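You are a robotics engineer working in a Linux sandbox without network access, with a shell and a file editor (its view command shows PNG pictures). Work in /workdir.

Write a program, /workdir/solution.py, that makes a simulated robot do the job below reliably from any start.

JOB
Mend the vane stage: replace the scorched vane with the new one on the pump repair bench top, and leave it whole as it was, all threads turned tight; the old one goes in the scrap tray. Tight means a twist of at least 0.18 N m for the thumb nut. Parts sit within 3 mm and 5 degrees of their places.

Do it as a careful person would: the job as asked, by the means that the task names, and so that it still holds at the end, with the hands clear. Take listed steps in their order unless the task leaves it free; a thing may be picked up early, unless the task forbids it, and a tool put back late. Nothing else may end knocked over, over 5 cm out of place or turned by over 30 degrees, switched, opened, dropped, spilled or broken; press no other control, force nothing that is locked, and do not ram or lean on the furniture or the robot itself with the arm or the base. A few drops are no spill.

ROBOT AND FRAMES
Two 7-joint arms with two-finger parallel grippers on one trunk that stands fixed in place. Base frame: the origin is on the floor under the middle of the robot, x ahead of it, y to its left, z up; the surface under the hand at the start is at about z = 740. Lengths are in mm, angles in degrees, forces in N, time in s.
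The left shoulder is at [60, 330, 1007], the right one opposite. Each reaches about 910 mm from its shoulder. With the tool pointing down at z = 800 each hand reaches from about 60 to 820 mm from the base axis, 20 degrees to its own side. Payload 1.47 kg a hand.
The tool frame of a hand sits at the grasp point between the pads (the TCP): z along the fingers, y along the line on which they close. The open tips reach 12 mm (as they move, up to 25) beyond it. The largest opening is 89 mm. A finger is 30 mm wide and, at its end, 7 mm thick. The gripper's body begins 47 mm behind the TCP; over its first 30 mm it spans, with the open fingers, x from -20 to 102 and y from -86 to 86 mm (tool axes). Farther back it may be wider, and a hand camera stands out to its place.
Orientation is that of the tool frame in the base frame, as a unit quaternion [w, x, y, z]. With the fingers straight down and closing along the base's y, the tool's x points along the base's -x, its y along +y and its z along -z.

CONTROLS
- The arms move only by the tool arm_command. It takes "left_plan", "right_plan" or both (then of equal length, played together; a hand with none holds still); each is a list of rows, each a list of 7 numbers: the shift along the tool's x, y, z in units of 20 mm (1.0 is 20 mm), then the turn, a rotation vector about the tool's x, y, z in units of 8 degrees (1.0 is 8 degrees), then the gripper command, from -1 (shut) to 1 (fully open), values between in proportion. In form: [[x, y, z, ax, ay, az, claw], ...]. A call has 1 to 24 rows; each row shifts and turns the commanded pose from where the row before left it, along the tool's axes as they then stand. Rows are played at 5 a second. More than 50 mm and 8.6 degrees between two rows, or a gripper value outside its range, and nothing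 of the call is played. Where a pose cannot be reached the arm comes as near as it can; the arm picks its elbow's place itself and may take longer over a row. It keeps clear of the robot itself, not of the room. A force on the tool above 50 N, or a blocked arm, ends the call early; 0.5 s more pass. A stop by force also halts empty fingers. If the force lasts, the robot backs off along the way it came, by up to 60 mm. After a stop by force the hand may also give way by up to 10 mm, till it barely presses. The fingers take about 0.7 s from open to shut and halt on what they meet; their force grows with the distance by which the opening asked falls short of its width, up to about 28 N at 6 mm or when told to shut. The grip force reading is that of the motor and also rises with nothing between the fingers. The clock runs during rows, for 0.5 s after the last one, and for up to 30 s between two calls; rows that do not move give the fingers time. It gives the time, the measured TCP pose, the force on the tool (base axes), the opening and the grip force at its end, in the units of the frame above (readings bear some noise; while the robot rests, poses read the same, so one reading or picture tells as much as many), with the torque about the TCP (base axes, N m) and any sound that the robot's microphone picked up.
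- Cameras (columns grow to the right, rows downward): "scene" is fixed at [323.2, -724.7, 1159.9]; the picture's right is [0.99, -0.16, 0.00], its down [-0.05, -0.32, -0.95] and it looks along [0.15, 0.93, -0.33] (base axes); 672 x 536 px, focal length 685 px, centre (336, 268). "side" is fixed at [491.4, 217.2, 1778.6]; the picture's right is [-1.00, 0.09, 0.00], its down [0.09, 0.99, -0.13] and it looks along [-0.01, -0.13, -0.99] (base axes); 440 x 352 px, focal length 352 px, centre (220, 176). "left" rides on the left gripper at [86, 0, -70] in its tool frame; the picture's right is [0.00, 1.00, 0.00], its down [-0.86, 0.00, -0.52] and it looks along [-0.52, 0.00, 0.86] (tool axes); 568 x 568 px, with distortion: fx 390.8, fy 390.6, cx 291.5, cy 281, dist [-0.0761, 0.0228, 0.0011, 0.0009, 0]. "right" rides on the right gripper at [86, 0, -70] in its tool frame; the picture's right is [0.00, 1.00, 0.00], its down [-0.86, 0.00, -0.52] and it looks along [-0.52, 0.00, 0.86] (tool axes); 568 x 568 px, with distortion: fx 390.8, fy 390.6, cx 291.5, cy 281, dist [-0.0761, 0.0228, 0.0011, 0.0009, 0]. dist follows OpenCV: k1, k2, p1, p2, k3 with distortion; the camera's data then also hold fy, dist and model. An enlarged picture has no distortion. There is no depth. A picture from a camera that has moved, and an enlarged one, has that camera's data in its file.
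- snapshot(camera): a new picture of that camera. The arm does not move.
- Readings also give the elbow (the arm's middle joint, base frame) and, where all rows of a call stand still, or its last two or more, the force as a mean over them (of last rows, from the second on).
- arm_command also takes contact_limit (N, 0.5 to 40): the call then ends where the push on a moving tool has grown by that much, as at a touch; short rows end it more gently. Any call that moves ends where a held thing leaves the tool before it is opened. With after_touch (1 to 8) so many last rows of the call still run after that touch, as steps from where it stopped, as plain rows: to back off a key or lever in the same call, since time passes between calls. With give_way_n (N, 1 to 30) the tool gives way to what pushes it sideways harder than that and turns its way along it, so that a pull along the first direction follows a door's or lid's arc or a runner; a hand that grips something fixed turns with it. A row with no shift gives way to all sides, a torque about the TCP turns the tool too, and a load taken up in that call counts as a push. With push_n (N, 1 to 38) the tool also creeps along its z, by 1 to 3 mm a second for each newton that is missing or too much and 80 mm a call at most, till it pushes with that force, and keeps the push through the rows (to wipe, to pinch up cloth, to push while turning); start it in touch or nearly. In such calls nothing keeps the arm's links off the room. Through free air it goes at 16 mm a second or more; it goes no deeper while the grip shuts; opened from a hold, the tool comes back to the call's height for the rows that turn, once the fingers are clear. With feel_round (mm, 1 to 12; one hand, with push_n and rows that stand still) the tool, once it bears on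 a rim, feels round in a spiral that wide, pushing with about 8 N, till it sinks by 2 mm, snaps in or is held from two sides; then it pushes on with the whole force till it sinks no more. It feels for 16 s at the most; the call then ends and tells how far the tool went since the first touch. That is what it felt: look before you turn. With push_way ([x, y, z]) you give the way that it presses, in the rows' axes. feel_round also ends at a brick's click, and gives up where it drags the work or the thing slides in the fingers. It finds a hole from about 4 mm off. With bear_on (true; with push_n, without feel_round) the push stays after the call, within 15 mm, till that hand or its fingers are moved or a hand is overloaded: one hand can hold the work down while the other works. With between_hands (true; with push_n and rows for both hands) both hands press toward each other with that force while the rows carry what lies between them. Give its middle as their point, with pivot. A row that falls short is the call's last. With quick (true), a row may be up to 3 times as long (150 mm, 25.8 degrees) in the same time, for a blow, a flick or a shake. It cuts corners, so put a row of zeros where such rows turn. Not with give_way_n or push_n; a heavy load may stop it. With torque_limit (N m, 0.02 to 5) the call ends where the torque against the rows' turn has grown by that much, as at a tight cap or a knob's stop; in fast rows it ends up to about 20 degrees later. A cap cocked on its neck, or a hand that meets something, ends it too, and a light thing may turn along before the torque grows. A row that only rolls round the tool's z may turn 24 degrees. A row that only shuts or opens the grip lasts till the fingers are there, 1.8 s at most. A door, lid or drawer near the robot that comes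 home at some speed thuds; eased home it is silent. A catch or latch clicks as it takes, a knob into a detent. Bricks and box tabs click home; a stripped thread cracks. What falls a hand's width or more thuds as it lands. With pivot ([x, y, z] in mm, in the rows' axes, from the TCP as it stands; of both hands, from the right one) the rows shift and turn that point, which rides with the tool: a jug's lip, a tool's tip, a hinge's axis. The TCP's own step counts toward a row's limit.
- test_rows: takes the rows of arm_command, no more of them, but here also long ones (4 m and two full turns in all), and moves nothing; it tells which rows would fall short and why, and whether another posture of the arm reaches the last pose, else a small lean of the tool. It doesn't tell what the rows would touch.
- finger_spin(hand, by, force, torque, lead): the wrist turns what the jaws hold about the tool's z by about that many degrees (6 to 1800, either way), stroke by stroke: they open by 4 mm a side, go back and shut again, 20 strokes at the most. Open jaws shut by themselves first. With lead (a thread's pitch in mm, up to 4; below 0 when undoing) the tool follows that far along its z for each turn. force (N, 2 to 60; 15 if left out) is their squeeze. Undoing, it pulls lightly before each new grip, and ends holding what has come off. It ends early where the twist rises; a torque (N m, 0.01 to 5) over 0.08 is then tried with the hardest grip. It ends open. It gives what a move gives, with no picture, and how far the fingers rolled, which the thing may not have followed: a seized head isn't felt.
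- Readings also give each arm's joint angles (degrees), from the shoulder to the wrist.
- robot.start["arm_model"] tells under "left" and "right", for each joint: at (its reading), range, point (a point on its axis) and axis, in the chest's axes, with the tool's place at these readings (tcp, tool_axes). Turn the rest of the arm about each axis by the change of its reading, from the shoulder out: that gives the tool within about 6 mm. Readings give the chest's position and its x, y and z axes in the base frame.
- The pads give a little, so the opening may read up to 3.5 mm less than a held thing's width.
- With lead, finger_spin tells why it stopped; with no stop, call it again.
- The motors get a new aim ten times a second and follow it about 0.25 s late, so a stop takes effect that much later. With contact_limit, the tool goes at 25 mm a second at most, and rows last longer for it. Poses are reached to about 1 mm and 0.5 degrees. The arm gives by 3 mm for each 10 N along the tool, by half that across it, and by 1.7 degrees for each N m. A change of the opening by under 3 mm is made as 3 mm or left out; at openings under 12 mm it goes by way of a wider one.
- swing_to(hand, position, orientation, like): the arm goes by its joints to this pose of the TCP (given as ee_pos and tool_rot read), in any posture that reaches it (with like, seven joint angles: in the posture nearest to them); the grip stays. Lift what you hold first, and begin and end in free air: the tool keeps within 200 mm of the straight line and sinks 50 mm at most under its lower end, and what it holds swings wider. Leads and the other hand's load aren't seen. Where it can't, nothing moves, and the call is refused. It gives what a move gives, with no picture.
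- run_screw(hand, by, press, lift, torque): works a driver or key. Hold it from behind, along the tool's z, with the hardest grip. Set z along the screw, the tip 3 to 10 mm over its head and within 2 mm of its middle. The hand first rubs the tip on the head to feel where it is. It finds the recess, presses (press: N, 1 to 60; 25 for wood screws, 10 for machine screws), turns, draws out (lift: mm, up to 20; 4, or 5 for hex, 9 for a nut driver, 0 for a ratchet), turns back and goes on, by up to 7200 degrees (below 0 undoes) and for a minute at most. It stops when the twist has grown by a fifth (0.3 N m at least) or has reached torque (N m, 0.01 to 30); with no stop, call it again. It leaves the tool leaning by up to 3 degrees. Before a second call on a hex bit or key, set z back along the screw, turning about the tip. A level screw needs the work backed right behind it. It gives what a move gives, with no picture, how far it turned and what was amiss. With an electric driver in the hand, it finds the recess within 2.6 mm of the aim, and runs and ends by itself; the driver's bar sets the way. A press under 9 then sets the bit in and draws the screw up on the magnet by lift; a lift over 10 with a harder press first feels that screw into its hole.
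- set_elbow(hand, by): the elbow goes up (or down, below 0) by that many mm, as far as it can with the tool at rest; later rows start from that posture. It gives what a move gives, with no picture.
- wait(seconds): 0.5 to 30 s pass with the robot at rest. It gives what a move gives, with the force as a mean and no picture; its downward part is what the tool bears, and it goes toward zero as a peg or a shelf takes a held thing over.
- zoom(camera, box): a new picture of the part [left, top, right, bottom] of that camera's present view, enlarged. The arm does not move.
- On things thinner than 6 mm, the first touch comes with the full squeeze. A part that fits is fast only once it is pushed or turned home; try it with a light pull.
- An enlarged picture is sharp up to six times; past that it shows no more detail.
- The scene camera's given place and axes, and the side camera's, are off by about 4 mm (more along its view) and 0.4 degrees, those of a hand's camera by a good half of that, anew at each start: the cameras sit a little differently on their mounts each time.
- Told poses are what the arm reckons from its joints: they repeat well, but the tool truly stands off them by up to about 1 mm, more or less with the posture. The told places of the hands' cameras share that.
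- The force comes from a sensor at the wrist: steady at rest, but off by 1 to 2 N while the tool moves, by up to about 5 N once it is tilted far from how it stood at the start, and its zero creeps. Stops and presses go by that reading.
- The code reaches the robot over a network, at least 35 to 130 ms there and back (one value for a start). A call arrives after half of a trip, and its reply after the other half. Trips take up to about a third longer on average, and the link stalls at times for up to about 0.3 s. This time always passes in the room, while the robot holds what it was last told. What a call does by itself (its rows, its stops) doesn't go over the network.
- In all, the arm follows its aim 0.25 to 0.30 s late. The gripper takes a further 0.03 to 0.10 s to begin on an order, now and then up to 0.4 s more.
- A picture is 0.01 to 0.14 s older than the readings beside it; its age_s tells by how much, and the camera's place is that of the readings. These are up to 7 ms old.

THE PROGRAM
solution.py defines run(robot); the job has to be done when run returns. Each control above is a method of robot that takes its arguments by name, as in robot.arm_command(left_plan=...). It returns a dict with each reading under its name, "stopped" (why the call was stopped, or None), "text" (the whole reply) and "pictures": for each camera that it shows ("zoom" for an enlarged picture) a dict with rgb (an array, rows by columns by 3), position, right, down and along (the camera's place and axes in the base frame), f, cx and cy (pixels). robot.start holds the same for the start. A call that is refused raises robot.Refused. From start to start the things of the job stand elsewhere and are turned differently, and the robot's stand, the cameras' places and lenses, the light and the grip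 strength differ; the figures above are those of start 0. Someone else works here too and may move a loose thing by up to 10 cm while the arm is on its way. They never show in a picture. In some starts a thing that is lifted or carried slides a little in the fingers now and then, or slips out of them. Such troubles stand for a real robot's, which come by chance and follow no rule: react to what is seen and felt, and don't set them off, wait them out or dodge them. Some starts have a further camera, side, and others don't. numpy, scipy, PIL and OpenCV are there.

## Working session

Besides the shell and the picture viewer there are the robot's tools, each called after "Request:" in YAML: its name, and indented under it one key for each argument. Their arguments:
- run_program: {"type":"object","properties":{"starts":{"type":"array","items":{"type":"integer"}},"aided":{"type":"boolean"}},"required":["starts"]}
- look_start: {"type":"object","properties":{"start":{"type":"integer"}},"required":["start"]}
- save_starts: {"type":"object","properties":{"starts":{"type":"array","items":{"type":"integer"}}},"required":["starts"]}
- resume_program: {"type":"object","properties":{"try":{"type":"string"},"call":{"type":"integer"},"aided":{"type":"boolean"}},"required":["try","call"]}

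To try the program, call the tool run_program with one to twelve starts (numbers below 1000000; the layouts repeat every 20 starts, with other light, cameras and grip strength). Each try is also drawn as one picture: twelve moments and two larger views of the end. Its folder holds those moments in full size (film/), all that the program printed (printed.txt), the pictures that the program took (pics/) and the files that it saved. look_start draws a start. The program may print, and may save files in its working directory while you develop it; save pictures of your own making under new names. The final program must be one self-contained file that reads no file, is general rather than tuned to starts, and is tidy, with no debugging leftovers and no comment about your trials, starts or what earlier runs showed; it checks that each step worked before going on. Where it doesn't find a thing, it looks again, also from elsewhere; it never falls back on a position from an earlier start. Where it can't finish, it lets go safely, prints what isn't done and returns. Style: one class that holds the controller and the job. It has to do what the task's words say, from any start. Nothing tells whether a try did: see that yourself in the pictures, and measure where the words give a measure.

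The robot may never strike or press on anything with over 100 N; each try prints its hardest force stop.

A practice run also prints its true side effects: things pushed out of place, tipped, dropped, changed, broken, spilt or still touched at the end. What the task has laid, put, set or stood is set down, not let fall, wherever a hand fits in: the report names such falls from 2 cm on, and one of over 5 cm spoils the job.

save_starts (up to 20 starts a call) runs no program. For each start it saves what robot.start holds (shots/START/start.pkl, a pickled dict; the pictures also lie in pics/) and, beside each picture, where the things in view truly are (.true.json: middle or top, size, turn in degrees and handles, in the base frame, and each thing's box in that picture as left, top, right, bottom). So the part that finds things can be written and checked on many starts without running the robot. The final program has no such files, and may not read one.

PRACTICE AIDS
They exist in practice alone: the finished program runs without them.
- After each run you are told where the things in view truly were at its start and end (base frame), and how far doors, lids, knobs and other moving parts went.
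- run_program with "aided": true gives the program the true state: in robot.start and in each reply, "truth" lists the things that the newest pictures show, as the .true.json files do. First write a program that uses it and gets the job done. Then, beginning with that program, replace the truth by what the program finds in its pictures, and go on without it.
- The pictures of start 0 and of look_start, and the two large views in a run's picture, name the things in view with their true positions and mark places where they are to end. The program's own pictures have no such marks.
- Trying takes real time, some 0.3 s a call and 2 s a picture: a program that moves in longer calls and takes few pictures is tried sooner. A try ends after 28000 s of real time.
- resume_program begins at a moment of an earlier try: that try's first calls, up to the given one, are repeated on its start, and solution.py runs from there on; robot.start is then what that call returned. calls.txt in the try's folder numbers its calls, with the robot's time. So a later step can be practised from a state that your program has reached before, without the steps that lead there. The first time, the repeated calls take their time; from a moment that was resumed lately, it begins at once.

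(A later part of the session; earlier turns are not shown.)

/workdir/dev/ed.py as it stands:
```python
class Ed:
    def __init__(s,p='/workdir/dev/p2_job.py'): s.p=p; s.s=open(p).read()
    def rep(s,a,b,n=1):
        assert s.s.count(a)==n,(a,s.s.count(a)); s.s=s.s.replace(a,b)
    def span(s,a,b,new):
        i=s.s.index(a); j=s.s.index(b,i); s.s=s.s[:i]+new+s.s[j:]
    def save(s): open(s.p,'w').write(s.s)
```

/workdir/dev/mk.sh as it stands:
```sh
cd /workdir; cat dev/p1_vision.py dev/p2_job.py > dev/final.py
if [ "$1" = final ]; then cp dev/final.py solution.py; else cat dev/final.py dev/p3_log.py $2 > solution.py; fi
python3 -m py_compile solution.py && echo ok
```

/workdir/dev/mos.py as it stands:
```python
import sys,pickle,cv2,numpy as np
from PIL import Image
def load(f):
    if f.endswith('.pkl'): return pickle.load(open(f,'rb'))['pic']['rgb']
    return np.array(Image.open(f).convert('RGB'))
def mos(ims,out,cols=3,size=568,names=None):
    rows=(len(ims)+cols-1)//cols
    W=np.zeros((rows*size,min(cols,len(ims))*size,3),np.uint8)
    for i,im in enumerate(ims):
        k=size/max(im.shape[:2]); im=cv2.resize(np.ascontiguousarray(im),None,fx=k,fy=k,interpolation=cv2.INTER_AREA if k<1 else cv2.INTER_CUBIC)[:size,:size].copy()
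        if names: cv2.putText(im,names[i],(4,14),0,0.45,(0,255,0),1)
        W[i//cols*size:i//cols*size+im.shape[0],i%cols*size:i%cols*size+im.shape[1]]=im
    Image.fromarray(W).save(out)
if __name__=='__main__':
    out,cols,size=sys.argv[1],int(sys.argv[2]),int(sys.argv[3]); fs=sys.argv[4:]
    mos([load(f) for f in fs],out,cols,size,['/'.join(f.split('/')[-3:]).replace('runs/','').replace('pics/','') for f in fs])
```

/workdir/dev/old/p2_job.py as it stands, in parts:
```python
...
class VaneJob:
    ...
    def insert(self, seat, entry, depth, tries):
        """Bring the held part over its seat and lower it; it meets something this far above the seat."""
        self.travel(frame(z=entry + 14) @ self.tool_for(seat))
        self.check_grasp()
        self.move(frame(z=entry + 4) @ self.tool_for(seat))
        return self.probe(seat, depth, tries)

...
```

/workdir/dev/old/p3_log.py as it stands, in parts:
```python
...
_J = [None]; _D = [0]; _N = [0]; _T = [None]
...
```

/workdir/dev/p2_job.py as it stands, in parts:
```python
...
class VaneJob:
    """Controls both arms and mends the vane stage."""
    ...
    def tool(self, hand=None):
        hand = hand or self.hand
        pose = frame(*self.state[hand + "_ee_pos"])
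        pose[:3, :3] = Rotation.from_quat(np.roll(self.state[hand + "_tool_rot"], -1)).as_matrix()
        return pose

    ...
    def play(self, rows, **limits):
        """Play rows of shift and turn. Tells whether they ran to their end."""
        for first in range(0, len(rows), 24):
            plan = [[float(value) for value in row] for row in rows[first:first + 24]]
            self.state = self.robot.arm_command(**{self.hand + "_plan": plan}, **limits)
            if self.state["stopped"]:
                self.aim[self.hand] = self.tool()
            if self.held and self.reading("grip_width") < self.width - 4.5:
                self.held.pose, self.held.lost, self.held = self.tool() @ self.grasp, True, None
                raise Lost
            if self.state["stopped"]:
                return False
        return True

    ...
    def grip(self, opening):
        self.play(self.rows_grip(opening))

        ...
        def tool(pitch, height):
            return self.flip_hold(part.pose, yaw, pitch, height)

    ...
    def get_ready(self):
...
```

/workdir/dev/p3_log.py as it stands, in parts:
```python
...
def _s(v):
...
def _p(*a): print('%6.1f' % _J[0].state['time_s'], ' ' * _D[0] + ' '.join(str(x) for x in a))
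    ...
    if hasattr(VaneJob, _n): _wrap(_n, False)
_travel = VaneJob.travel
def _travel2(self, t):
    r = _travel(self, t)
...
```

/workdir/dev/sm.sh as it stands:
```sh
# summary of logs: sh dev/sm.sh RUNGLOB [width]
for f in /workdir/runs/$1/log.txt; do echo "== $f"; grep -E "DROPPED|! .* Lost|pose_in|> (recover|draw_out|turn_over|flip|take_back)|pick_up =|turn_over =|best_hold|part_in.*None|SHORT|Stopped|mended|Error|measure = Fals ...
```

```bash
cd /workdir; sh dev/sm.sh 050_start77 170; grep -n "#" runs/050_start77/log.txt | cut -c1-200 | head
```

```text
== /workdir/runs/050_start77/log.txt
 558.4   pose_in (v8,v9,v10,v11) scorched vane [449.78  65.4  794.1 ] = <445.4 87.4 794.2 y-162.0 t6.3,-56.9> q0.82 s-1.00
 558.4   best_hold scorched vane = None 
 558.4   > draw_out left scorched vane
 586.9  pick_up = False 
 643.2   pose_in (v17,v18,v19,v20) scorched vane [450.52  65.38 794.1 ] = <448.9 57.0 794.7 y179.3 t-6.4,56.9> q0.86 s-1.00
 643.2   best_hold scorched vane = None 
 643.2   > draw_out left scorched vane
 670.4  pick_up = False 
 727.2   pose_in (v26,v27,v28,v29) scorched vane [450.07  62.76 794.1 ] = <446.2 84.9 794.5 y-147.0 t5.2,-57.1> q0.85 s-1.00
 727.2   > draw_out left scorched vane
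 749.6  pick_up = False 
 805.2   pose_in (v35,v36,v37,v38) scorched vane [449.82  62.72 794.1 ] = <448.7 55.7 794.8 y178.9 t-5.3,57.0> q0.84 s-1.00
 805.2   best_hold scorched vane = None 
 805.2   > draw_out left scorched vane
 831.9  pick_up = False 
 886.4   pose_in (v44,v45,v46,v47) scorched vane [449.92  62.83 794.1 ] = <446.0 85.0 794.3 y-170.7 t5.6,-57.0> q0.85 s-1.00
 886.4   best_hold scorched vane = None 
 886.4   > draw_out left scorched vane
 914.0  pick_up = False 
 959.6   pose_in (v53,v54,v55,v56) scorched vane [459.98  59.76 794.1 ] = <463.1 82.1 788.1 y170.2 t-9.8,-56.4> q0.83 s-1.00
 959.6   > draw_out left scorched vane
 982.4  pick_up = False 
1030.3   pose_in (v62,v63,v64,v65) scorched vane [541.05  58.11 746.1 ] = <543.0 52.7 742.1 y144.3 t33.4,46.5> q0.80 s-1.00
1030.3   best_hold scorched vane = (grip18,<546.1 57.2 765.9 y-125.7 t0.3,-0.2>) 
1049.8  pick_up = True 
1051.8  ! scrap Lost 
1108.1   pose_in (v73,v74,v75,v76) scorched vane [540.5  181.97 746.1 ] = <540.4 175.0 742.1 y137.9 t38.4,42.5> q0.80 s-1.00
1108.1   best_hold scorched vane = (grip18,<549.1 184.7 765.9 y-132.1>) 
1126.1  pick_up = True 
97:1049.8   # stopped in row 8 (left hand): the held thing left   F [-0.4, -0.1, 0.3] w 0.0 [543.4, 226.0, 813.9] J [15.6, 17.1, -3.6, 122.8, 2.0, 39.6, -111.7]
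```

```bash
cd /workdir; (cat dev/e8.py; echo "_SEED=4") > /tmp/x.py; sh dev/mk.sh dev /tmp/x.py; awk 'length>120' dev/final.py | wc -l; python3 -m pyflakes dev/final.py 2>&1 | head
```

```text
ok
0
python3.13: No module named pyflakes
```

Request:
run_program:
  starts: [82,83,84,85,86,87,88,89,90,91,92,93]
  aided: true

```text
start 82: the program ran to its end; ended at 935 s after 589 calls; force stops 0; side effects: none; picture: runs/051_start82/film.png
truly, at the start (base frame, mm): vane middle [506.0, -200.0, 758.0], turned -90.0 degrees; stator ring middle [446.0, 50.0, 801.0], turned -90.0 degrees; end cover middle [446.0, 50.0, 828.0], turned -90.0 degrees; thumb nut middle [446.0, 100.0, 830.0], turned -90.0 degrees; thumb nut middle [446.0, 0.0, 830.0], turned -90.0 degrees; scrap top [391.0, 334.0, 744.0], turned -64.0 degrees; scrap tray middle [391.0, 334.0, 752.0], turned -64.0 degrees; vane stage leaflet middle [666.0, 126.0, 873.0], turned -92.0 degrees
truly, at the end (base frame, mm): vane middle [446.0, 29.0, 800.0], turned -90.0 degrees; vane middle [446.0, 71.0, 800.0], turned -90.0 degrees; stator ring middle [446.0, 51.0, 801.0], turned -90.0 degrees; end cover middle [446.0, 51.0, 828.0], turned -90.0 degrees; thumb nut middle [446.0, 100.0, 830.0], turned 96.0 degrees; thumb nut middle [446.0, 0.0, 830.0], turned 79.0 degrees; scorched vane middle [386.0, 333.0, 758.0], turned -90.0 degrees; scrap top [391.0, 334.0, 744.0], turned -64.0 degrees; scrap tray middle [391.0, 334.0, 752.0], turned -64.0 degrees; ring binder middle [736.0, 590.0, 899.0], turned -90.0 degrees
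 155.2   ! DROPPED thumb nut d88 at rel [   1.02 -138.41   63.51]
 342.1   ! DROPPED stator ring d55 at rel [-52.72  -0.53 102.51]
 405.0    ! DROPPED stator ring d134 at rel [-134.93   -0.46   37.68]
end t 935.4 real 589 short 0 unwind 1 lost 3 seek 4

start 83: the program ran to its end; ended at 888 s after 530 calls; force stops 0; side effects: none; picture: runs/051_start83/film.png
truly, at the start (base frame, mm): vane middle [556.0, -250.0, 758.0], turned -90.0 degrees; stator ring middle [496.0, 0.0, 801.0], turned -90.0 degrees; end cover middle [496.0, 0.0, 828.0], turned -90.0 degrees; thumb nut middle [496.0, 50.0, 830.0], turned -90.0 degrees; thumb nut middle [496.0, -50.0, 830.0], turned -90.0 degrees; scrap top [486.0, 325.0, 744.0], turned -70.0 degrees; scrap tray middle [486.0, 325.0, 752.0], turned -70.0 degrees; vane stage leaflet middle [759.0, -41.0, 873.0], turned -76.0 degrees
truly, at the end (base frame, mm): vane middle [495.0, -21.0, 800.0], turned -90.0 degrees; vane middle [496.0, 21.0, 800.0], turned -90.0 degrees; stator ring middle [497.0, 0.0, 801.0], turned -90.0 degrees; end cover middle [496.0, 1.0, 828.0], turned -90.0 degrees; thumb nut middle [496.0, 50.0, 830.0], turned 103.0 degrees; thumb nut middle [496.0, -50.0, 830.0], turned 76.0 degrees; scorched vane middle [486.0, 326.0, 758.0], turned -90.0 degrees; scrap top [486.0, 325.0, 744.0], turned -70.0 degrees; scrap tray middle [486.0, 325.0, 752.0], turned -70.0 degrees
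 324.7   ! DROPPED stator ring d52 at rel [-29.8   46.5  102.37]
 391.4    ! DROPPED stator ring d155 at rel [-89.33 141.03  37.05]
 587.4   ! DROPPED end cover d71 at rel [-99.21  -0.02  83.77]
end t 887.7 real 515 short 0 unwind 1 lost 3 seek 3

start 84: the program ran to its end; ended at 10 s after 2 calls; force stops 0; side effects: none; picture: runs/051_start84/film.png
truly, at the start (base frame, mm): vane middle [606.0, -350.0, 758.0], turned -90.0 degrees; stator ring middle [546.0, -100.0, 801.0], turned -90.0 degrees; end cover middle [546.0, -100.0, 828.0], turned -90.0 degrees; thumb nut middle [546.0, -50.0, 830.0], turned -90.0 degrees; thumb nut middle [546.0, -150.0, 830.0], turned -90.0 degrees; scrap top [573.0, 181.0, 744.0], turned -108.0 degrees; scrap tray middle [573.0, 181.0, 752.0], turned -108.0 degrees
truly, at the end (base frame, mm): vane middle [606.0, -350.0, 758.0], turned -90.0 degrees; stator ring middle [546.0, -100.0, 801.0], turned -90.0 degrees; end cover middle [546.0, -100.0, 828.0], turned -90.0 degrees; thumb nut middle [546.0, -50.0, 830.0], turned -90.0 degrees; thumb nut middle [546.0, -150.0, 830.0], turned -90.0 degrees; scrap top [573.0, 181.0, 744.0], turned -108.0 degrees; scrap tray middle [573.0, 181.0, 752.0], turned -108.0 degrees; vane stage leaflet middle [795.0, -146.0, 873.0], turned -79.0 degrees
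AttributeError: 'NoneType' object has no attribute 'state'
end t None real 4 short 0 unwind 1 lost 0 seek 0

start 85: the program ran to its end; ended at 926 s after 602 calls; force stops 0; side effects: none; picture: runs/051_start85/film.png
truly, at the start (base frame, mm): vane middle [556.0, -350.0, 758.0], turned -90.0 degrees; stator ring middle [496.0, -100.0, 801.0], turned -90.0 degrees; end cover middle [496.0, -100.0, 828.0], turned -90.0 degrees; thumb nut middle [496.0, -50.0, 830.0], turned -90.0 degrees; thumb nut middle [496.0, -150.0, 830.0], turned -90.0 degrees; scrap top [539.0, 199.0, 744.0], turned -61.0 degrees; scrap tray middle [539.0, 199.0, 752.0], turned -61.0 degrees; vane stage leaflet middle [774.0, -119.0, 873.0], turned -85.0 degrees
truly, at the end (base frame, mm): stator ring middle [496.0, -100.0, 801.0], turned -90.0 degrees; end cover middle [497.0, -100.0, 828.0], turned -90.0 degrees; thumb nut middle [496.0, -50.0, 830.0], turned -25.0 degrees; thumb nut middle [496.0, -150.0, 830.0], turned 62.0 degrees; scorched vane middle [533.0, 193.0, 758.0], turned -90.0 degrees; scrap top [539.0, 199.0, 744.0], turned -61.0 degrees; scrap tray middle [539.0, 199.0, 752.0], turned -61.0 degrees
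 249.7   ! DROPPED thumb nut d41 at rel [  0.13  99.27 103.3 ]
 359.1   ! DROPPED thumb nut d117 at rel [-14.6  150.47  37.2 ]
 421.9   ! DROPPED end cover d134 at rel [-124.89    0.36   37.16]
end t 925.9 real 573 short 0 unwind 1 lost 3 seek 3

start 86: the program ran to its end; ended at 926 s after 566 calls; force stops 0; side effects: none; picture: runs/051_start86/film.png
truly, at the start (base frame, mm): vane middle [556.0, -300.0, 758.0], turned -90.0 degrees; stator ring middle [496.0, -50.0, 801.0], turned -90.0 degrees; end cover middle [496.0, -50.0, 828.0], turned -90.0 degrees; thumb nut middle [496.0, 0.0, 830.0], turned -90.0 degrees; thumb nut middle [496.0, -100.0, 830.0], turned -90.0 degrees; scrap top [620.0, 261.0, 744.0], turned -68.0 degrees; scrap tray middle [620.0, 261.0, 752.0], turned -68.0 degrees
truly, at the end (base frame, mm): vane middle [496.0, -71.0, 800.0], turned -90.0 degrees; stator ring middle [496.0, -49.0, 801.0], turned -90.0 degrees; end cover middle [496.0, -49.0, 828.0], turned -90.0 degrees; thumb nut middle [496.0, 0.0, 830.0], turned 95.0 degrees; thumb nut middle [496.0, -100.0, 830.0], turned 71.0 degrees; scorched vane middle [620.0, 260.0, 747.0], turned -45.0 degrees; scrap top [620.0, 261.0, 744.0], turned -68.0 degrees; scrap tray middle [620.0, 261.0, 752.0], turned -68.0 degrees
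 159.8   ! DROPPED thumb nut d116 at rel [ -30.13 -151.52   38.11]
 464.5   ! DROPPED scorched vane d161 at rel [ -1.34 144.64  39.97]
 531.5   ! DROPPED scorched vane d153 at rel [-16.94 267.97  45.92]
end t 926.4 real 550 short 1 unwind 2 lost 5 seek 4

start 87: the program ran to its end; ended at 883 s after 567 calls; force stops 0; side effects: none; picture: runs/051_start87/film.png
truly, at the start (base frame, mm): vane middle [656.0, -200.0, 758.0], turned -90.0 degrees; stator ring middle [596.0, 50.0, 801.0], turned -90.0 degrees; end cover middle [596.0, 50.0, 828.0], turned -90.0 degrees; thumb nut middle [596.0, 100.0, 830.0], turned -90.0 degrees; thumb nut middle [596.0, 0.0, 830.0], turned -90.0 degrees; scrap top [556.0, 280.0, 744.0], turned -63.0 degrees; scrap tray middle [556.0, 280.0, 752.0], turned -63.0 degrees
truly, at the end (base frame, mm): vane middle [597.0, 29.0, 800.0], turned -90.0 degrees; stator ring middle [595.0, 50.0, 801.0], turned 90.0 degrees; end cover middle [596.0, 50.0, 828.0], turned -90.0 degrees; thumb nut middle [596.0, 100.0, 830.0], turned 111.0 degrees; thumb nut middle [596.0, 0.0, 830.0], turned 74.0 degrees; scorched vane middle [552.0, 275.0, 758.0], turned -91.0 degrees; scrap top [556.0, 280.0, 744.0], turned -63.0 degrees; scrap tray middle [556.0, 280.0, 752.0], turned -63.0 degrees
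 252.8   ! DROPPED thumb nut d97 at rel [ 29.84 135.25  37.2 ]
 466.2   ! DROPPED stator ring d41 at rel [ -89.39 -123.87   37.25]
 540.6   ! DROPPED stator ring d183 at rel [-15.94 -20.27 102.52]
end t 882.7 real 507 short 0 unwind 1 lost 3 seek 3

start 88: the program ran to its end; ended at 1058 s after 675 calls; force stops 0; side effects: none; picture: runs/051_start88/film.png
truly, at the start (base frame, mm): vane middle [556.0, -300.0, 758.0], turned -90.0 degrees; stator ring middle [496.0, -50.0, 801.0], turned -90.0 degrees; end cover middle [496.0, -50.0, 828.0], turned -90.0 degrees; thumb nut middle [496.0, 0.0, 830.0], turned -90.0 degrees; thumb nut middle [496.0, -100.0, 830.0], turned -90.0 degrees; scrap top [522.0, 239.0, 744.0], turned -97.0 degrees; vane stage leaflet middle [743.0, -74.0, 873.0], turned -93.0 degrees; scrap tray middle [522.0, 239.0, 752.0], turned -97.0 degrees
truly, at the end (base frame, mm): vane middle [497.0, -70.0, 800.0], turned -90.0 degrees; vane middle [496.0, -29.0, 800.0], turned -90.0 degrees; stator ring middle [496.0, -50.0, 801.0], turned -90.0 degrees; end cover middle [496.0, -49.0, 828.0], turned -90.0 degrees; thumb nut middle [496.0, 0.0, 830.0], turned 103.0 degrees; thumb nut middle [496.0, -100.0, 830.0], turned 86.0 degrees; scorched vane middle [522.0, 234.0, 758.0], turned -90.0 degrees; scrap top [522.0, 239.0, 744.0], turned -97.0 degrees; scrap tray middle [522.0, 239.0, 752.0], turned -97.0 degrees
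 318.4   ! DROPPED stator ring d43 at rel [-30.08  42.17 102.09]
 379.9    ! DROPPED stator ring d181 at rel [-104.67  149.5    36.32]
 512.2   ! DROPPED new vane d250 at rel [  0.37 -21.73  99.68]
end t 1058.0 real 640 short 0 unwind 2 lost 4 seek 5

start 89: the program ran to its end; ended at 872 s after 530 calls; force stops 0; side effects: none; picture: runs/051_start89/film.png
truly, at the start (base frame, mm): vane middle [606.0, -350.0, 758.0], turned -90.0 degrees; stator ring middle [546.0, -100.0, 801.0], turned -90.0 degrees; end cover middle [546.0, -100.0, 828.0], turned -90.0 degrees; thumb nut middle [546.0, -50.0, 830.0], turned -90.0 degrees; thumb nut middle [546.0, -150.0, 830.0], turned -90.0 degrees; scrap top [568.0, 200.0, 744.0], turned -100.0 degrees; scrap tray middle [568.0, 200.0, 752.0], turned -100.0 degrees; vane stage leaflet middle [756.0, -170.0, 873.0], turned -91.0 degrees
truly, at the end (base frame, mm): vane middle [547.0, -122.0, 800.0], turned -90.0 degrees; stator ring middle [547.0, -100.0, 801.0], turned -90.0 degrees; end cover middle [546.0, -100.0, 828.0], turned -90.0 degrees; thumb nut middle [546.0, -50.0, 830.0], turned 101.0 degrees; thumb nut middle [546.0, -150.0, 830.0], turned 92.0 degrees; scorched vane middle [567.0, 199.0, 747.0], turned -31.0 degrees; scrap top [570.0, 200.0, 744.0], turned -100.0 degrees; scrap tray middle [570.0, 200.0, 752.0], turned -100.0 degrees
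 285.0   ! DROPPED end cover d119 at rel [-112.12   34.4    59.55]
 356.1    ! DROPPED end cover d63 at rel [-106.08   43.03   78.98]
 500.0   ! DROPPED scorched vane d155 at rel [ 11.43 153.52  40.4 ]
end t 872.3 real 586 short 0 unwind 1 lost 3 seek 3

start 90: the program ran to its end; ended at 864 s after 529 calls; force stops 0; side effects: none; picture: runs/051_start90/film.png
truly, at the start (base frame, mm): vane middle [556.0, -250.0, 758.0], turned -90.0 degrees; stator ring middle [496.0, 0.0, 801.0], turned -90.0 degrees; end cover middle [496.0, 0.0, 828.0], turned -90.0 degrees; thumb nut middle [496.0, 50.0, 830.0], turned -90.0 degrees; thumb nut middle [496.0, -50.0, 830.0], turned -90.0 degrees; scrap top [575.0, 281.0, 744.0], turned -81.0 degrees; vane stage leaflet middle [751.0, -82.0, 873.0], turned -75.0 degrees
truly, at the end (base frame, mm): vane middle [496.0, -21.0, 800.0], turned -89.0 degrees; stator ring middle [496.0, 0.0, 801.0], turned -90.0 degrees; end cover middle [496.0, 1.0, 828.0], turned 90.0 degrees; thumb nut middle [496.0, 50.0, 830.0], turned 96.0 degrees; thumb nut middle [496.0, -50.0, 830.0], turned 76.0 degrees; scorched vane middle [575.0, 278.0, 753.0], turned -73.0 degrees; scrap top [575.0, 281.0, 744.0], turned -81.0 degrees; scrap tray middle [575.0, 281.0, 752.0], turned -81.0 degrees
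 283.1   ! DROPPED end cover d100 at rel [-100.07    0.93   83.37]
 391.8   ! DROPPED stator ring d169 at rel [-135.08  120.45   37.24]
 474.2   ! DROPPED scorched vane d238 at rel [  0.45 217.92  41.03]
end t 864.4 real 500 short 0 unwind 3 lost 3 seek 3

start 91: the program ran to its end; ended at 910 s after 564 calls; force stops 0; side effects: none; picture: runs/051_start91/film.png
truly, at the start (base frame, mm): vane middle [556.0, -300.0, 758.0], turned -90.0 degrees; stator ring middle [496.0, -50.0, 801.0], turned -90.0 degrees; end cover middle [496.0, -50.0, 828.0], turned -90.0 degrees; thumb nut middle [496.0, 0.0, 830.0], turned -90.0 degrees; thumb nut middle [496.0, -100.0, 830.0], turned -90.0 degrees; scrap top [543.0, 270.0, 744.0], turned -113.0 degrees; scrap tray middle [543.0, 270.0, 752.0], turned -113.0 degrees; vane stage leaflet middle [736.0, -107.0, 873.0], turned -93.0 degrees
truly, at the end (base frame, mm): stator ring middle [496.0, -49.0, 801.0], turned -90.0 degrees; end cover middle [496.0, -50.0, 828.0], turned -90.0 degrees; thumb nut middle [496.0, 0.0, 830.0], turned -36.0 degrees; thumb nut middle [496.0, -100.0, 830.0], turned -84.0 degrees; scorched vane middle [538.0, 270.0, 747.0], turned 135.0 degrees; scrap top [543.0, 270.0, 744.0], turned -113.0 degrees; scrap tray middle [543.0, 270.0, 752.0], turned -113.0 degrees
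 315.3   ! DROPPED stator ring d152 at rel [-89.42 128.62  36.83]
 422.2   ! DROPPED scorched vane d147 at rel [ 20.61 149.63  40.1 ]
 531.9   ! DROPPED new vane d167 at rel [  19.59 -104.29   67.28]
end t 909.8 real 559 short 0 unwind 3 lost 3 seek 3

start 92: the program ran to its end; ended at 833 s after 529 calls; force stops 0; side effects: none; picture: runs/051_start92/film.png
truly, at the start (base frame, mm): vane middle [506.0, -200.0, 758.0], turned -90.0 degrees; stator ring middle [446.0, 50.0, 801.0], turned -90.0 degrees; end cover middle [446.0, 50.0, 828.0], turned -90.0 degrees; thumb nut middle [446.0, 100.0, 830.0], turned -90.0 degrees; thumb nut middle [446.0, 0.0, 830.0], turned -90.0 degrees; scrap top [471.0, 275.0, 744.0], turned -81.0 degrees; scrap tray middle [471.0, 275.0, 752.0], turned -81.0 degrees; vane stage leaflet middle [738.0, 64.0, 873.0], turned -78.0 degrees
truly, at the end (base frame, mm): vane middle [446.0, 29.0, 800.0], turned 90.0 degrees; vane middle [446.0, 71.0, 800.0], turned -90.0 degrees; stator ring middle [446.0, 51.0, 801.0], turned -90.0 degrees; end cover middle [446.0, 50.0, 828.0], turned -90.0 degrees; thumb nut middle [446.0, 100.0, 830.0], turned 75.0 degrees; thumb nut middle [446.0, 0.0, 830.0], turned -66.0 degrees; scorched vane middle [468.0, 273.0, 758.0], turned -90.0 degrees; scrap top [471.0, 275.0, 744.0], turned -81.0 degrees; scrap tray middle [471.0, 275.0, 752.0], turned -81.0 degrees; ring binder middle [736.0, 590.0, 899.0], turned -90.0 degrees
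 406.6   ! DROPPED new vane d100 at rel [  32.85 -161.34   38.69]
 529.8   ! DROPPED stator ring d131 at rel [-23.21  -0.47 102.25]
end t 833.1 real 480 short 0 unwind 3 lost 2 seek 2

start 93: the program ran to its end; ended at 1055 s after 656 calls; force stops 0; side effects: none; picture: runs/051_start93/film.png
truly, at the start (base frame, mm): vane middle [506.0, -250.0, 758.0], turned -90.0 degrees; stator ring middle [446.0, 0.0, 801.0], turned -90.0 degrees; end cover middle [446.0, 0.0, 828.0], turned -90.0 degrees; thumb nut middle [446.0, 50.0, 830.0], turned -90.0 degrees; thumb nut middle [446.0, -50.0, 830.0], turned -90.0 degrees; scrap top [484.0, 239.0, 744.0], turned -79.0 degrees; scrap tray middle [484.0, 239.0, 752.0], turned -79.0 degrees
truly, at the end (base frame, mm): stator ring middle [446.0, 0.0, 801.0], turned -90.0 degrees; end cover middle [446.0, 0.0, 828.0], turned 90.0 degrees; thumb nut middle [446.0, 50.0, 830.0], turned 99.0 degrees; thumb nut middle [446.0, -50.0, 830.0], turned 79.0 degrees; scorched vane middle [485.0, 238.0, 753.0], turned 127.0 degrees; scrap top [484.0, 239.0, 744.0], turned -79.0 degrees; scrap tray middle [484.0, 239.0, 752.0], turned -79.0 degrees; ring binder middle [736.0, 540.0, 899.0], turned -90.0 degrees
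 375.4    ! DROPPED stator ring d123 at rel [-135.3     0.07   37.57]
 481.9   ! DROPPED scorched vane d233 at rel [ 28.8  211.66  41.03]
 654.1   ! DROPPED end cover d167 at rel [-15.54 -21.97 101.72]
end t 1054.8 real 621 short 0 unwind 2 lost 3 seek 5
```

```bash
cd /workdir; ls runs/051_start86 | grep -v "^v[0-9]" ; cat runs/051_start86/printed.txt | head -5; grep -n "SHORT" -B3 -A4 runs/051_start86/log.txt | cut -c1-220; cat runs/051_start84/log.txt | head -30; ls runs | sed 's/_.*//' | uniq -c | tail -22 | tr '\n' ' '
```

```text
calls.txt
film
film.png
log.txt
pics
printed.txt
s0059_undo.pkl
s0126_undo.pkl
s0167_take_off.pkl
s0194_take_off.pkl
s0249_take_out_vane.pkl
s0377_put_in_vane.pkl
s0410_put_on.pkl
s0433_put_on.pkl
s0459_screw_on.pkl
s0512_screw_on.pkl
solution.py
 159.8   ! DROPPED thumb nut d116 at rel [ -30.13 -151.52   38.11]
 464.5   ! DROPPED scorched vane d161 at rel [ -1.34 144.64  39.97]
 531.5   ! DROPPED scorched vane d153 at rel [-16.94 267.97  45.92]
end t 926.4 real 550 short 1 unwind 2 lost 5 seek 4
58- 347.2  > recover right stator ring
59- 347.2   > seek right stator ring
60- 347.2    # stopped in row 1 (right hand): the held thing left  F [0.3, -0.3, 0.1] w 0.0 [498.7, -50.8, 878.2] J [35.5, 15.2, -3.2, 113.1, 1.0, 51.8, -58.0]
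61: 348.1    TRAVEL SHORT <490.0 -48.6 878.0 y90.4 t-0.2,-0.3> at <498.7 -50.8 878.2 y89.8> J [35.5, 15.2, -3.2, 113.1, 1.0, 51.8, -58.0]
62- 365.2    likely_points (v33,v34,v35,v36) stator ring [491.35 -49.12 822.26] = ([491.35 -49.12 810.2 ],[ 497.35 -130.12  794.2 ],[497.35  31.88 802.2 ]) 
63- 384.0    pose_in (v37,v38,v39,v40) stator ring [491.35 -49.12 810.2 ] = <497.5 -50.1 786.1 y-89.9> q0.65 s-1.00
64- 384.0   > pick_up right stator ring
65- 384.0    best_hold stator ring = (grip78,<488.6 -62.2 802.1 y54.1>) 
Traceback (most recent call last):
  File "solution.py", line 1865, in run
    try: _run(_Robot(robot))
         ~~~~^^^^^^^^^^^^^^^
  File "solution.py", line 1761, in run
    VaneJob(robot).mend()
    ~~~~~~~~~~~~~~~~~~~^^
  File "solution.py", line 1751, in mend
    step(*parts)
    ~~~~^^^^^^^^
  File "solution.py", line 1715, in get_ready
    self.find_stage()
    ~~~~~~~~~~~~~~~^^
  File "solution.py", line 857, in find_stage
    for view in self.outlooks(self.stage) if stage is None else ():
                ^^^^^^^^^^^^^^^^^^^^^^^^^^^^^^^^^^^^^^^^^^^^^^^^^^
  File "solution.py", line 839, in outlooks
    self.travel(spot @ frame(yaw=self.bearing(spot) + turn) @ DOWN)
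    ~~~~~~~~~~~^^^^^^^^^^^^^^^^^^^^^^^^^^^^^^^^^^^^^^^^^^^^^^^^^^^^
  File "solution.py", line 1805, in _travel2
    r = _travel(self, t)
  File "solution.py", line 790, in travel
    if not (arrived and self.held) and self.unwind(80 if arrived else 25):
                                       ~~~~~~~~~~~^^^^^^^^^^^^^^^^^^^^^^^
  File "solution.py", line 1812, in _uw2
    if r: _p('UNWIND', j, '->', self.reading('joint angles'), _s(self.tool()))
          ~~^^^^^^^^^^^^^^^^^^^^^^^^^^^^^^^^^^^^^^^^^^^^^^^^^^^^^^^^^^^^^^^^^^
  File "solution.py", line 1780, in _p
    def _p(*a): print('%6.1f' % _J[0].state['time_s'], ' ' * _D[0] + ' '.join(str(x) for x in a))
                                ^^^^^^^^^^^
```

View /workdir/runs/051_start84/film.png

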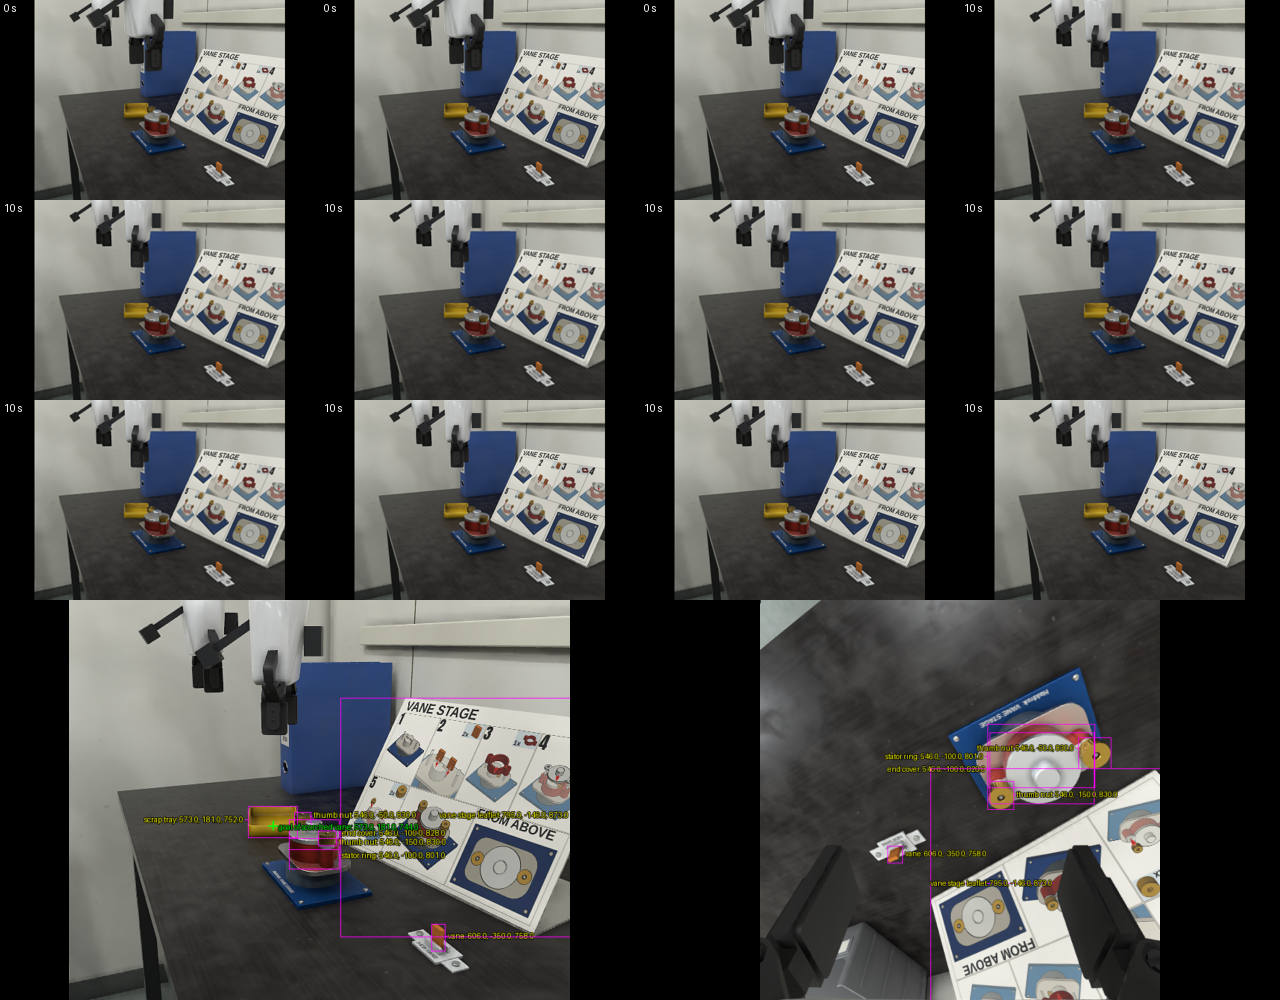

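```bash
cd /workdir; sed -n 44,75p runs/051_start86/log.txt | cut -c1-200; ls runs/051_start84/pics; python3 - <<'E'
import sys; sys.path.insert(0,'/workdir/dev')
from mos import mos
import cv2,glob
fs=sorted(glob.glob('/workdir/runs/051_start84/pics/000_*.png'))
mos([cv2.imread(f)[...,::-1] for f in fs if 'left' in f or 'right' in f],'/workdir/v.png',2,560,['l','r'])
E
```

```text
 316.8  lift = True 
 317.8  TRUE end cover [  0.1   0.5 -22.5] -90.0 0 [824.0, 848.0]
 317.8  fit (v30) <498.2 -50.2 823.9 y90.0> d [ 0.62 -1.39  0.3  -0.19  0.12 -0.04] q0.85
 317.8  > park right
 327.6   feel_to <346.2 -50.5 770.7 y90.0 t-0.4,0.0> = 3.91  at <346.3 -50.5 774.6 y90.2 t-0.5,0.2> F [0.3, 0.2, 0.0] w 26.0
 327.6   > release right <347.5 -50.0 740.2 y90.0>
 332.6  part_in v31 end cover <347.5 -50.0 740.2 y90.0> 18 = <347.9 -50.0 739.6 y90.0> q0.94 s1.00
 332.6 > take_off right stator ring
 336.0  part_in v32 stator ring <497.4 -50.0 786.2 y90.0> 18 = <497.5 -50.2 786.3 y90.0> q0.88 s1.00
 341.2  feel_to <497.5 -50.2 812.3 y90.0> = -0.74  at <498.1 -51.2 811.5 y90.2 t-0.3,-0.3> F [0.6, -0.2, -0.1] w 88.8
 344.6  close_on stator ring <497.5 -50.2 786.3 y90.0> grip78 = True  at <496.6 -49.7 812.0 y90.2 t-0.4,-0.2> F [-5.1, -1.9, 2.5] w 78.0
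 344.6    # stopped in row 1 (right hand): the force on the to  F [-14.7, -3.7, 5.1] w 63.7 [490.0, -48.6, 848.0] J [36.1, 17.1, -3.0, 115.9, 1.0, 47.4, -57.9]
 347.2   ! feel_to Lost 
 347.2  ! lift Lost 
 347.2  > recover right stator ring
 347.2   > seek right stator ring
 347.2    # stopped in row 1 (right hand): the held thing left  F [0.3, -0.3, 0.1] w 0.0 [498.7, -50.8, 878.2] J [35.5, 15.2, -3.2, 113.1, 1.0, 51.8, -58.0]
 348.1    TRAVEL SHORT <490.0 -48.6 878.0 y90.4 t-0.2,-0.3> at <498.7 -50.8 878.2 y89.8> J [35.5, 15.2, -3.2, 113.1, 1.0, 51.8, -58.0]
 365.2    likely_points (v33,v34,v35,v36) stator ring [491.35 -49.12 822.26] = ([491.35 -49.12 810.2 ],[ 497.35 -130.12  794.2 ],[497.35  31.88 802.2 ]) 
 384.0    pose_in (v37,v38,v39,v40) stator ring [491.35 -49.12 810.2 ] = <497.5 -50.1 786.1 y-89.9> q0.65 s-1.00
 384.0   > pick_up right stator ring
 384.0    best_hold stator ring = (grip78,<488.6 -62.2 802.1 y54.1>) 
 399.6    feel_to <488.6 -62.2 847.1 y54.1> = -0.59  at <488.7 -62.9 846.5 y54.1> F [0.4, -0.4, -0.3] w 88.8
 403.8    feel_to <488.6 -62.2 800.1 y54.1> = 0.13  at <487.7 -61.7 800.2 y54.1> F [0.2, -0.2, -0.1] w 88.8
 405.6    close_on stator ring <497.5 -50.1 786.1 y-89.9> grip78 = True  at <488.4 -60.9 802.5 y54.3> F [0.1, 0.5, 2.9] w 78.0
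 407.6     feel_to <488.6 -62.2 835.8 y54.1> 14 = 0.95  at <488.1 -61.8 834.9 y54.3> F [0.3, 0.9, -2.7] w 78.0
 407.6    lift = True 
 407.6   pick_up = True 
 407.6   > park right right None
 417.9    feel_to <383.1 104.4 752.7 y54.1> = 3.75  at <382.4 104.8 756.4 y54.1> F [0.3, -0.1, -2.3] w 78.0
 417.9    > release right <391.7 115.4 740.2 y-90.1>
 422.7  part_in v41 stator ring <391.7 115.4 740.2 y89.9> 18 = <392.1 116.0 740.5 y89.9> q0.90 s1.00
000_left.json
000_left.png
000_right.json
000_right.png
000_scene.json
000_scene.png
000_side.json
000_side.png
```

View /workdir/v.png

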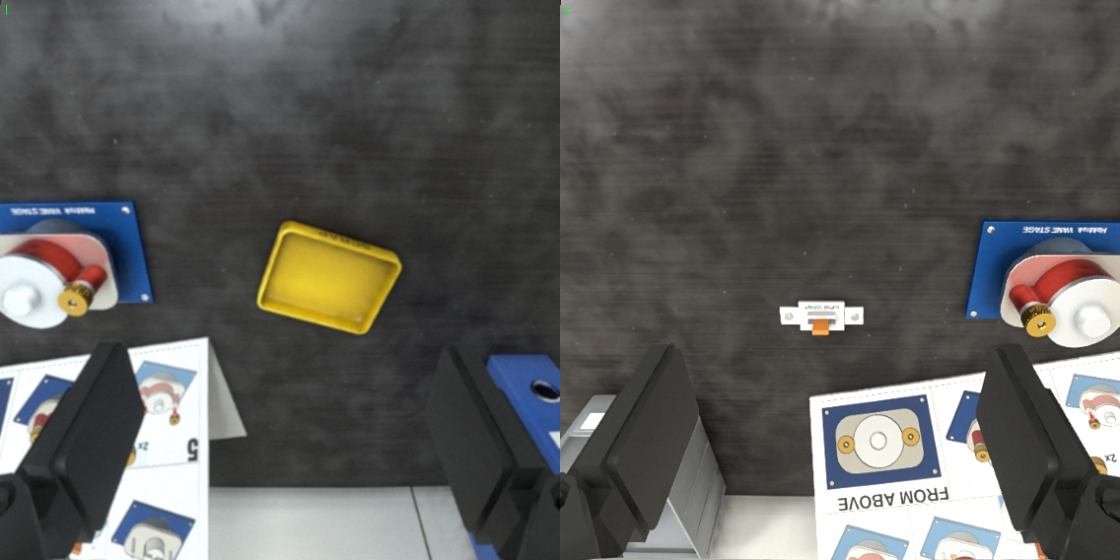

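```bash
cd /workdir; python3 - <<'E'
import sys; sys.path.insert(0,'dev')
from ed import Ed
e=Ed()
e.rep('''                self.held.pose, self.held.lost, self.held = self.tool() @ self.grasp, True, None
                raise Lost
''','''                self.held.pose, self.held.lost, self.held = self.tool() @ self.grasp, True, None
                self.grip(self.width + 12)      # it may still be caught by an edge
                raise Lost
''')
e.save()
l=Ed('/workdir/dev/p3_log.py')
l.rep("_travel = VaneJob.travel\n","_init = VaneJob.__init__\ndef _init2(self, r): _init(self, r); _J[0] = self\nVaneJob.__init__ = _init2\n_travel = VaneJob.travel\n")
l.save()
E
cat > /tmp/z.py <<'E'
def _run(robot):
    job=VaneJob(robot); si=job.stage_in; n=[0]
    def first(views, half):
        n[0]+=1
        r = None if n[0]==1 else si(views, half)
        _p('! stage_in', _s(r)); return r
    job.stage_in=first
    job.get_ready(); _p('! ready', _s(job.stage), _s(job.tray), _s(job.new.pose))
E
sh dev/mk.sh dev /tmp/z.py
```

```text
ok
```

Request:
run_program:
  starts: [84,77,78,67,65,69]
  aided: true

```text
start 84: the program ran to its end; ended at 90 s after 64 calls; force stops 0; side effects: none; picture: runs/052_start84/film.png
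truly, at the start (base frame, mm): vane middle [606.0, -350.0, 758.0], turned -90.0 degrees; stator ring middle [546.0, -100.0, 801.0], turned -90.0 degrees; end cover middle [546.0, -100.0, 828.0], turned -90.0 degrees; thumb nut middle [546.0, -50.0, 830.0], turned -90.0 degrees; thumb nut middle [546.0, -150.0, 830.0], turned -90.0 degrees; scrap top [573.0, 181.0, 744.0], turned -108.0 degrees; scrap tray middle [573.0, 181.0, 752.0], turned -108.0 degrees
truly, at the end (base frame, mm): vane middle [606.0, -350.0, 758.0], turned -90.0 degrees; stator ring middle [546.0, -100.0, 801.0], turned -90.0 degrees; end cover middle [546.0, -100.0, 828.0], turned -90.0 degrees; thumb nut middle [546.0, -50.0, 830.0], turned -90.0 degrees; thumb nut middle [546.0, -150.0, 830.0], turned -90.0 degrees; scrap top [573.0, 181.0, 744.0], turned -108.0 degrees; vane stage leaflet middle [795.0, -146.0, 873.0], turned -79.0 degrees; parts bin middle [856.0, -600.0, 802.0], turned -88.0 degrees; scrap tray middle [573.0, 181.0, 752.0], turned -108.0 degrees
   0.0 ! stage_in None
  12.2 ! stage_in <542.2 -100.5 738.3 y89.9>
  23.2  ! stage_in <546.5 -101.2 741.3 y89.9>
  57.4  ! stage_in <542.9 -100.6 737.9 y89.9>
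  90.1 ! ready <545.6 -98.4 739.9 y89.9> <571.6 180.6 740.0 y72.0> <605.6 -348.6 744.0 y89.9>
end t 90.1 real 47 short 1 unwind 1 lost 0 seek 0

start 77: the program ran to its end; ended at 87 s after 65 calls; force stops 0; side effects: none; picture: runs/052_start77/film.png
truly, at the start (base frame, mm): vane middle [506.0, -150.0, 758.0], turned -90.0 degrees; stator ring middle [446.0, 100.0, 801.0], turned -90.0 degrees; end cover middle [446.0, 100.0, 828.0], turned -90.0 degrees; thumb nut middle [446.0, 150.0, 830.0], turned -90.0 degrees; thumb nut middle [446.0, 50.0, 830.0], turned -90.0 degrees; scrap top [609.0, 316.0, 744.0], turned -88.0 degrees; vane stage leaflet middle [718.0, -6.0, 873.0], turned -95.0 degrees; scrap tray middle [609.0, 316.0, 752.0], turned -88.0 degrees
truly, at the end (base frame, mm): vane middle [506.0, -150.0, 758.0], turned -90.0 degrees; stator ring middle [446.0, 100.0, 801.0], turned -90.0 degrees; end cover middle [446.0, 100.0, 828.0], turned -90.0 degrees; thumb nut middle [446.0, 150.0, 830.0], turned -90.0 degrees; thumb nut middle [446.0, 50.0, 830.0], turned -90.0 degrees; scrap top [609.0, 316.0, 744.0], turned -88.0 degrees; vane stage leaflet middle [718.0, -6.0, 873.0], turned -95.0 degrees; parts bin middle [756.0, -400.0, 802.0], turned -88.0 degrees; ring binder middle [736.0, 640.0, 899.0], turned -90.0 degrees
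   0.0 ! stage_in None
   3.1 ! stage_in None
   9.8 ! stage_in <446.4 98.0 741.3 y90.1>
  20.6  ! stage_in <445.6 102.6 740.4 y89.8>
  57.9  ! stage_in <444.3 102.5 740.9 y90.2>
  86.7 ! ready <445.2 100.9 740.3 y90.0> <608.9 317.4 739.9 y-88.3> <505.2 -149.7 744.2 y89.9>
end t 86.7 real 44 short 0 unwind 1 lost 0 seek 0

start 78: the program ran to its end; ended at 80 s after 66 calls; force stops 1, the hardest at 52 N; side effects: none; picture: runs/052_start78/film.png
truly, at the start (base frame, mm): vane middle [506.0, -300.0, 758.0], turned -90.0 degrees; stator ring middle [446.0, -50.0, 801.0], turned -90.0 degrees; end cover middle [446.0, -50.0, 828.0], turned -90.0 degrees; thumb nut middle [446.0, 0.0, 830.0], turned -90.0 degrees; thumb nut middle [446.0, -100.0, 830.0], turned -90.0 degrees; scrap top [474.0, 169.0, 744.0], turned -99.0 degrees; scrap tray middle [474.0, 169.0, 752.0], turned -99.0 degrees; vane stage leaflet middle [692.0, -138.0, 873.0], turned -103.0 degrees
truly, at the end (base frame, mm): vane middle [506.0, -300.0, 758.0], turned -90.0 degrees; stator ring middle [446.0, -50.0, 801.0], turned -90.0 degrees; end cover middle [446.0, -50.0, 828.0], turned -90.0 degrees; thumb nut middle [446.0, 0.0, 830.0], turned -90.0 degrees; thumb nut middle [446.0, -100.0, 830.0], turned -90.0 degrees; scrap top [474.0, 169.0, 744.0], turned -99.0 degrees; vane stage leaflet middle [692.0, -138.0, 873.0], turned -103.0 degrees; parts bin middle [756.0, -550.0, 802.0], turned -88.0 degrees; scrap tray middle [474.0, 169.0, 752.0], turned -99.0 degrees; ring binder middle [736.0, 490.0, 899.0], turned -90.0 degrees
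   0.0 ! stage_in None
   4.7 ! stage_in <446.3 -48.8 741.0 y89.9>
  14.4  ! stage_in <446.4 -50.5 737.3 y89.8>
  44.7  ! stage_in <446.6 -48.9 741.5 y89.9>
  79.7 ! ready <446.9 -48.6 740.0 y89.9> <472.4 166.7 740.2 y80.9> <506.9 -299.4 743.9 y90.0>
end t 79.7 real 44 short 2 unwind 2 lost 0 seek 0

start 67: the program ran to its end; ended at 73 s after 59 calls; force stops 0; side effects: none; picture: runs/052_start67/film.png
truly, at the start (base frame, mm): vane middle [656.0, -200.0, 758.0], turned -90.0 degrees; stator ring middle [596.0, 50.0, 801.0], turned -90.0 degrees; end cover middle [596.0, 50.0, 828.0], turned -90.0 degrees; thumb nut middle [596.0, 100.0, 830.0], turned -90.0 degrees; thumb nut middle [596.0, 0.0, 830.0], turned -90.0 degrees; scrap top [556.0, 280.0, 744.0], turned -63.0 degrees; scrap tray middle [556.0, 280.0, 752.0], turned -63.0 degrees
truly, at the end (base frame, mm): vane middle [656.0, -200.0, 758.0], turned -90.0 degrees; stator ring middle [596.0, 50.0, 801.0], turned -90.0 degrees; end cover middle [596.0, 50.0, 828.0], turned -90.0 degrees; thumb nut middle [596.0, 100.0, 830.0], turned -90.0 degrees; thumb nut middle [596.0, 0.0, 830.0], turned -90.0 degrees; scrap top [556.0, 280.0, 744.0], turned -63.0 degrees; vane stage leaflet middle [884.0, 96.0, 873.0], turned -80.0 degrees; parts bin middle [906.0, -450.0, 802.0], turned -88.0 degrees; scrap tray middle [556.0, 280.0, 752.0], turned -63.0 degrees
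   0.0 ! stage_in None
   3.1 ! stage_in <593.2 55.0 740.7 y90.3>
  12.9  ! stage_in <597.0 48.2 744.6 y89.8>
  44.1  ! stage_in <593.9 55.4 740.6 y90.2>
  72.9 ! ready <596.1 50.9 738.8 y90.0> <555.1 276.4 740.0 y-62.9> <655.6 -199.6 742.7 y90.0>
end t 72.9 real 39 short 0 unwind 0 lost 0 seek 0

start 65: the program ran to its end; ended at 78 s after 59 calls; force stops 0; side effects: none; picture: runs/052_start65/film.png
truly, at the start (base frame, mm): vane middle [556.0, -350.0, 758.0], turned -90.0 degrees; stator ring middle [496.0, -100.0, 801.0], turned -90.0 degrees; end cover middle [496.0, -100.0, 828.0], turned -90.0 degrees; thumb nut middle [496.0, -50.0, 830.0], turned -90.0 degrees; thumb nut middle [496.0, -150.0, 830.0], turned -90.0 degrees; scrap top [539.0, 199.0, 744.0], turned -61.0 degrees; scrap tray middle [539.0, 199.0, 752.0], turned -61.0 degrees
truly, at the end (base frame, mm): vane middle [556.0, -350.0, 758.0], turned -90.0 degrees; stator ring middle [496.0, -100.0, 801.0], turned -90.0 degrees; end cover middle [496.0, -100.0, 828.0], turned -90.0 degrees; thumb nut middle [496.0, -50.0, 830.0], turned -90.0 degrees; thumb nut middle [496.0, -150.0, 830.0], turned -90.0 degrees; scrap top [539.0, 199.0, 744.0], turned -61.0 degrees; vane stage leaflet middle [774.0, -119.0, 873.0], turned -85.0 degrees; scrap tray middle [539.0, 199.0, 752.0], turned -61.0 degrees; parts bin middle [806.0, -600.0, 802.0], turned -88.0 degrees
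   0.0 ! stage_in None
   4.9 ! stage_in <495.8 -100.7 740.9 y90.0>
  17.9  ! stage_in <494.0 -100.8 742.9 y90.1>
  49.1  ! stage_in <495.8 -101.4 740.2 y90.1>
  78.3 ! ready <496.9 -101.2 740.1 y90.1> <533.8 198.8 740.1 y-60.8> <557.1 -352.1 744.1 y90.0>
end t 78.3 real 42 short 0 unwind 0 lost 0 seek 0

start 69: the program ran to its end; ended at 77 s after 60 calls; force stops 0; side effects: none; picture: runs/052_start69/film.png
truly, at the start (base frame, mm): vane middle [606.0, -350.0, 758.0], turned -90.0 degrees; stator ring middle [546.0, -100.0, 801.0], turned -90.0 degrees; end cover middle [546.0, -100.0, 828.0], turned -90.0 degrees; thumb nut middle [546.0, -50.0, 830.0], turned -90.0 degrees; thumb nut middle [546.0, -150.0, 830.0], turned -90.0 degrees; scrap top [568.0, 200.0, 744.0], turned -100.0 degrees; scrap tray middle [568.0, 200.0, 752.0], turned -100.0 degrees; vane stage leaflet middle [756.0, -170.0, 873.0], turned -91.0 degrees
truly, at the end (base frame, mm): vane middle [606.0, -350.0, 758.0], turned -90.0 degrees; stator ring middle [546.0, -100.0, 801.0], turned -90.0 degrees; end cover middle [546.0, -100.0, 828.0], turned -90.0 degrees; thumb nut middle [546.0, -50.0, 830.0], turned -90.0 degrees; thumb nut middle [546.0, -150.0, 830.0], turned -90.0 degrees; scrap top [568.0, 200.0, 744.0], turned -100.0 degrees; vane stage leaflet middle [756.0, -170.0, 873.0], turned -91.0 degrees; parts bin middle [856.0, -600.0, 802.0], turned -88.0 degrees; scrap tray middle [568.0, 200.0, 752.0], turned -100.0 degrees
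   0.0 ! stage_in None
   5.5 ! stage_in <543.9 -97.6 740.7 y89.9>
  16.3  ! stage_in <545.3 -99.0 741.9 y90.0>
  47.7  ! stage_in <545.2 -98.7 739.1 y89.9>
  77.2 ! ready <545.6 -98.4 739.3 y90.1> <567.6 200.1 739.5 y80.3> <605.8 -348.5 743.3 y90.0>
end t 77.2 real 42 short 0 unwind 1 lost 0 seek 0
```

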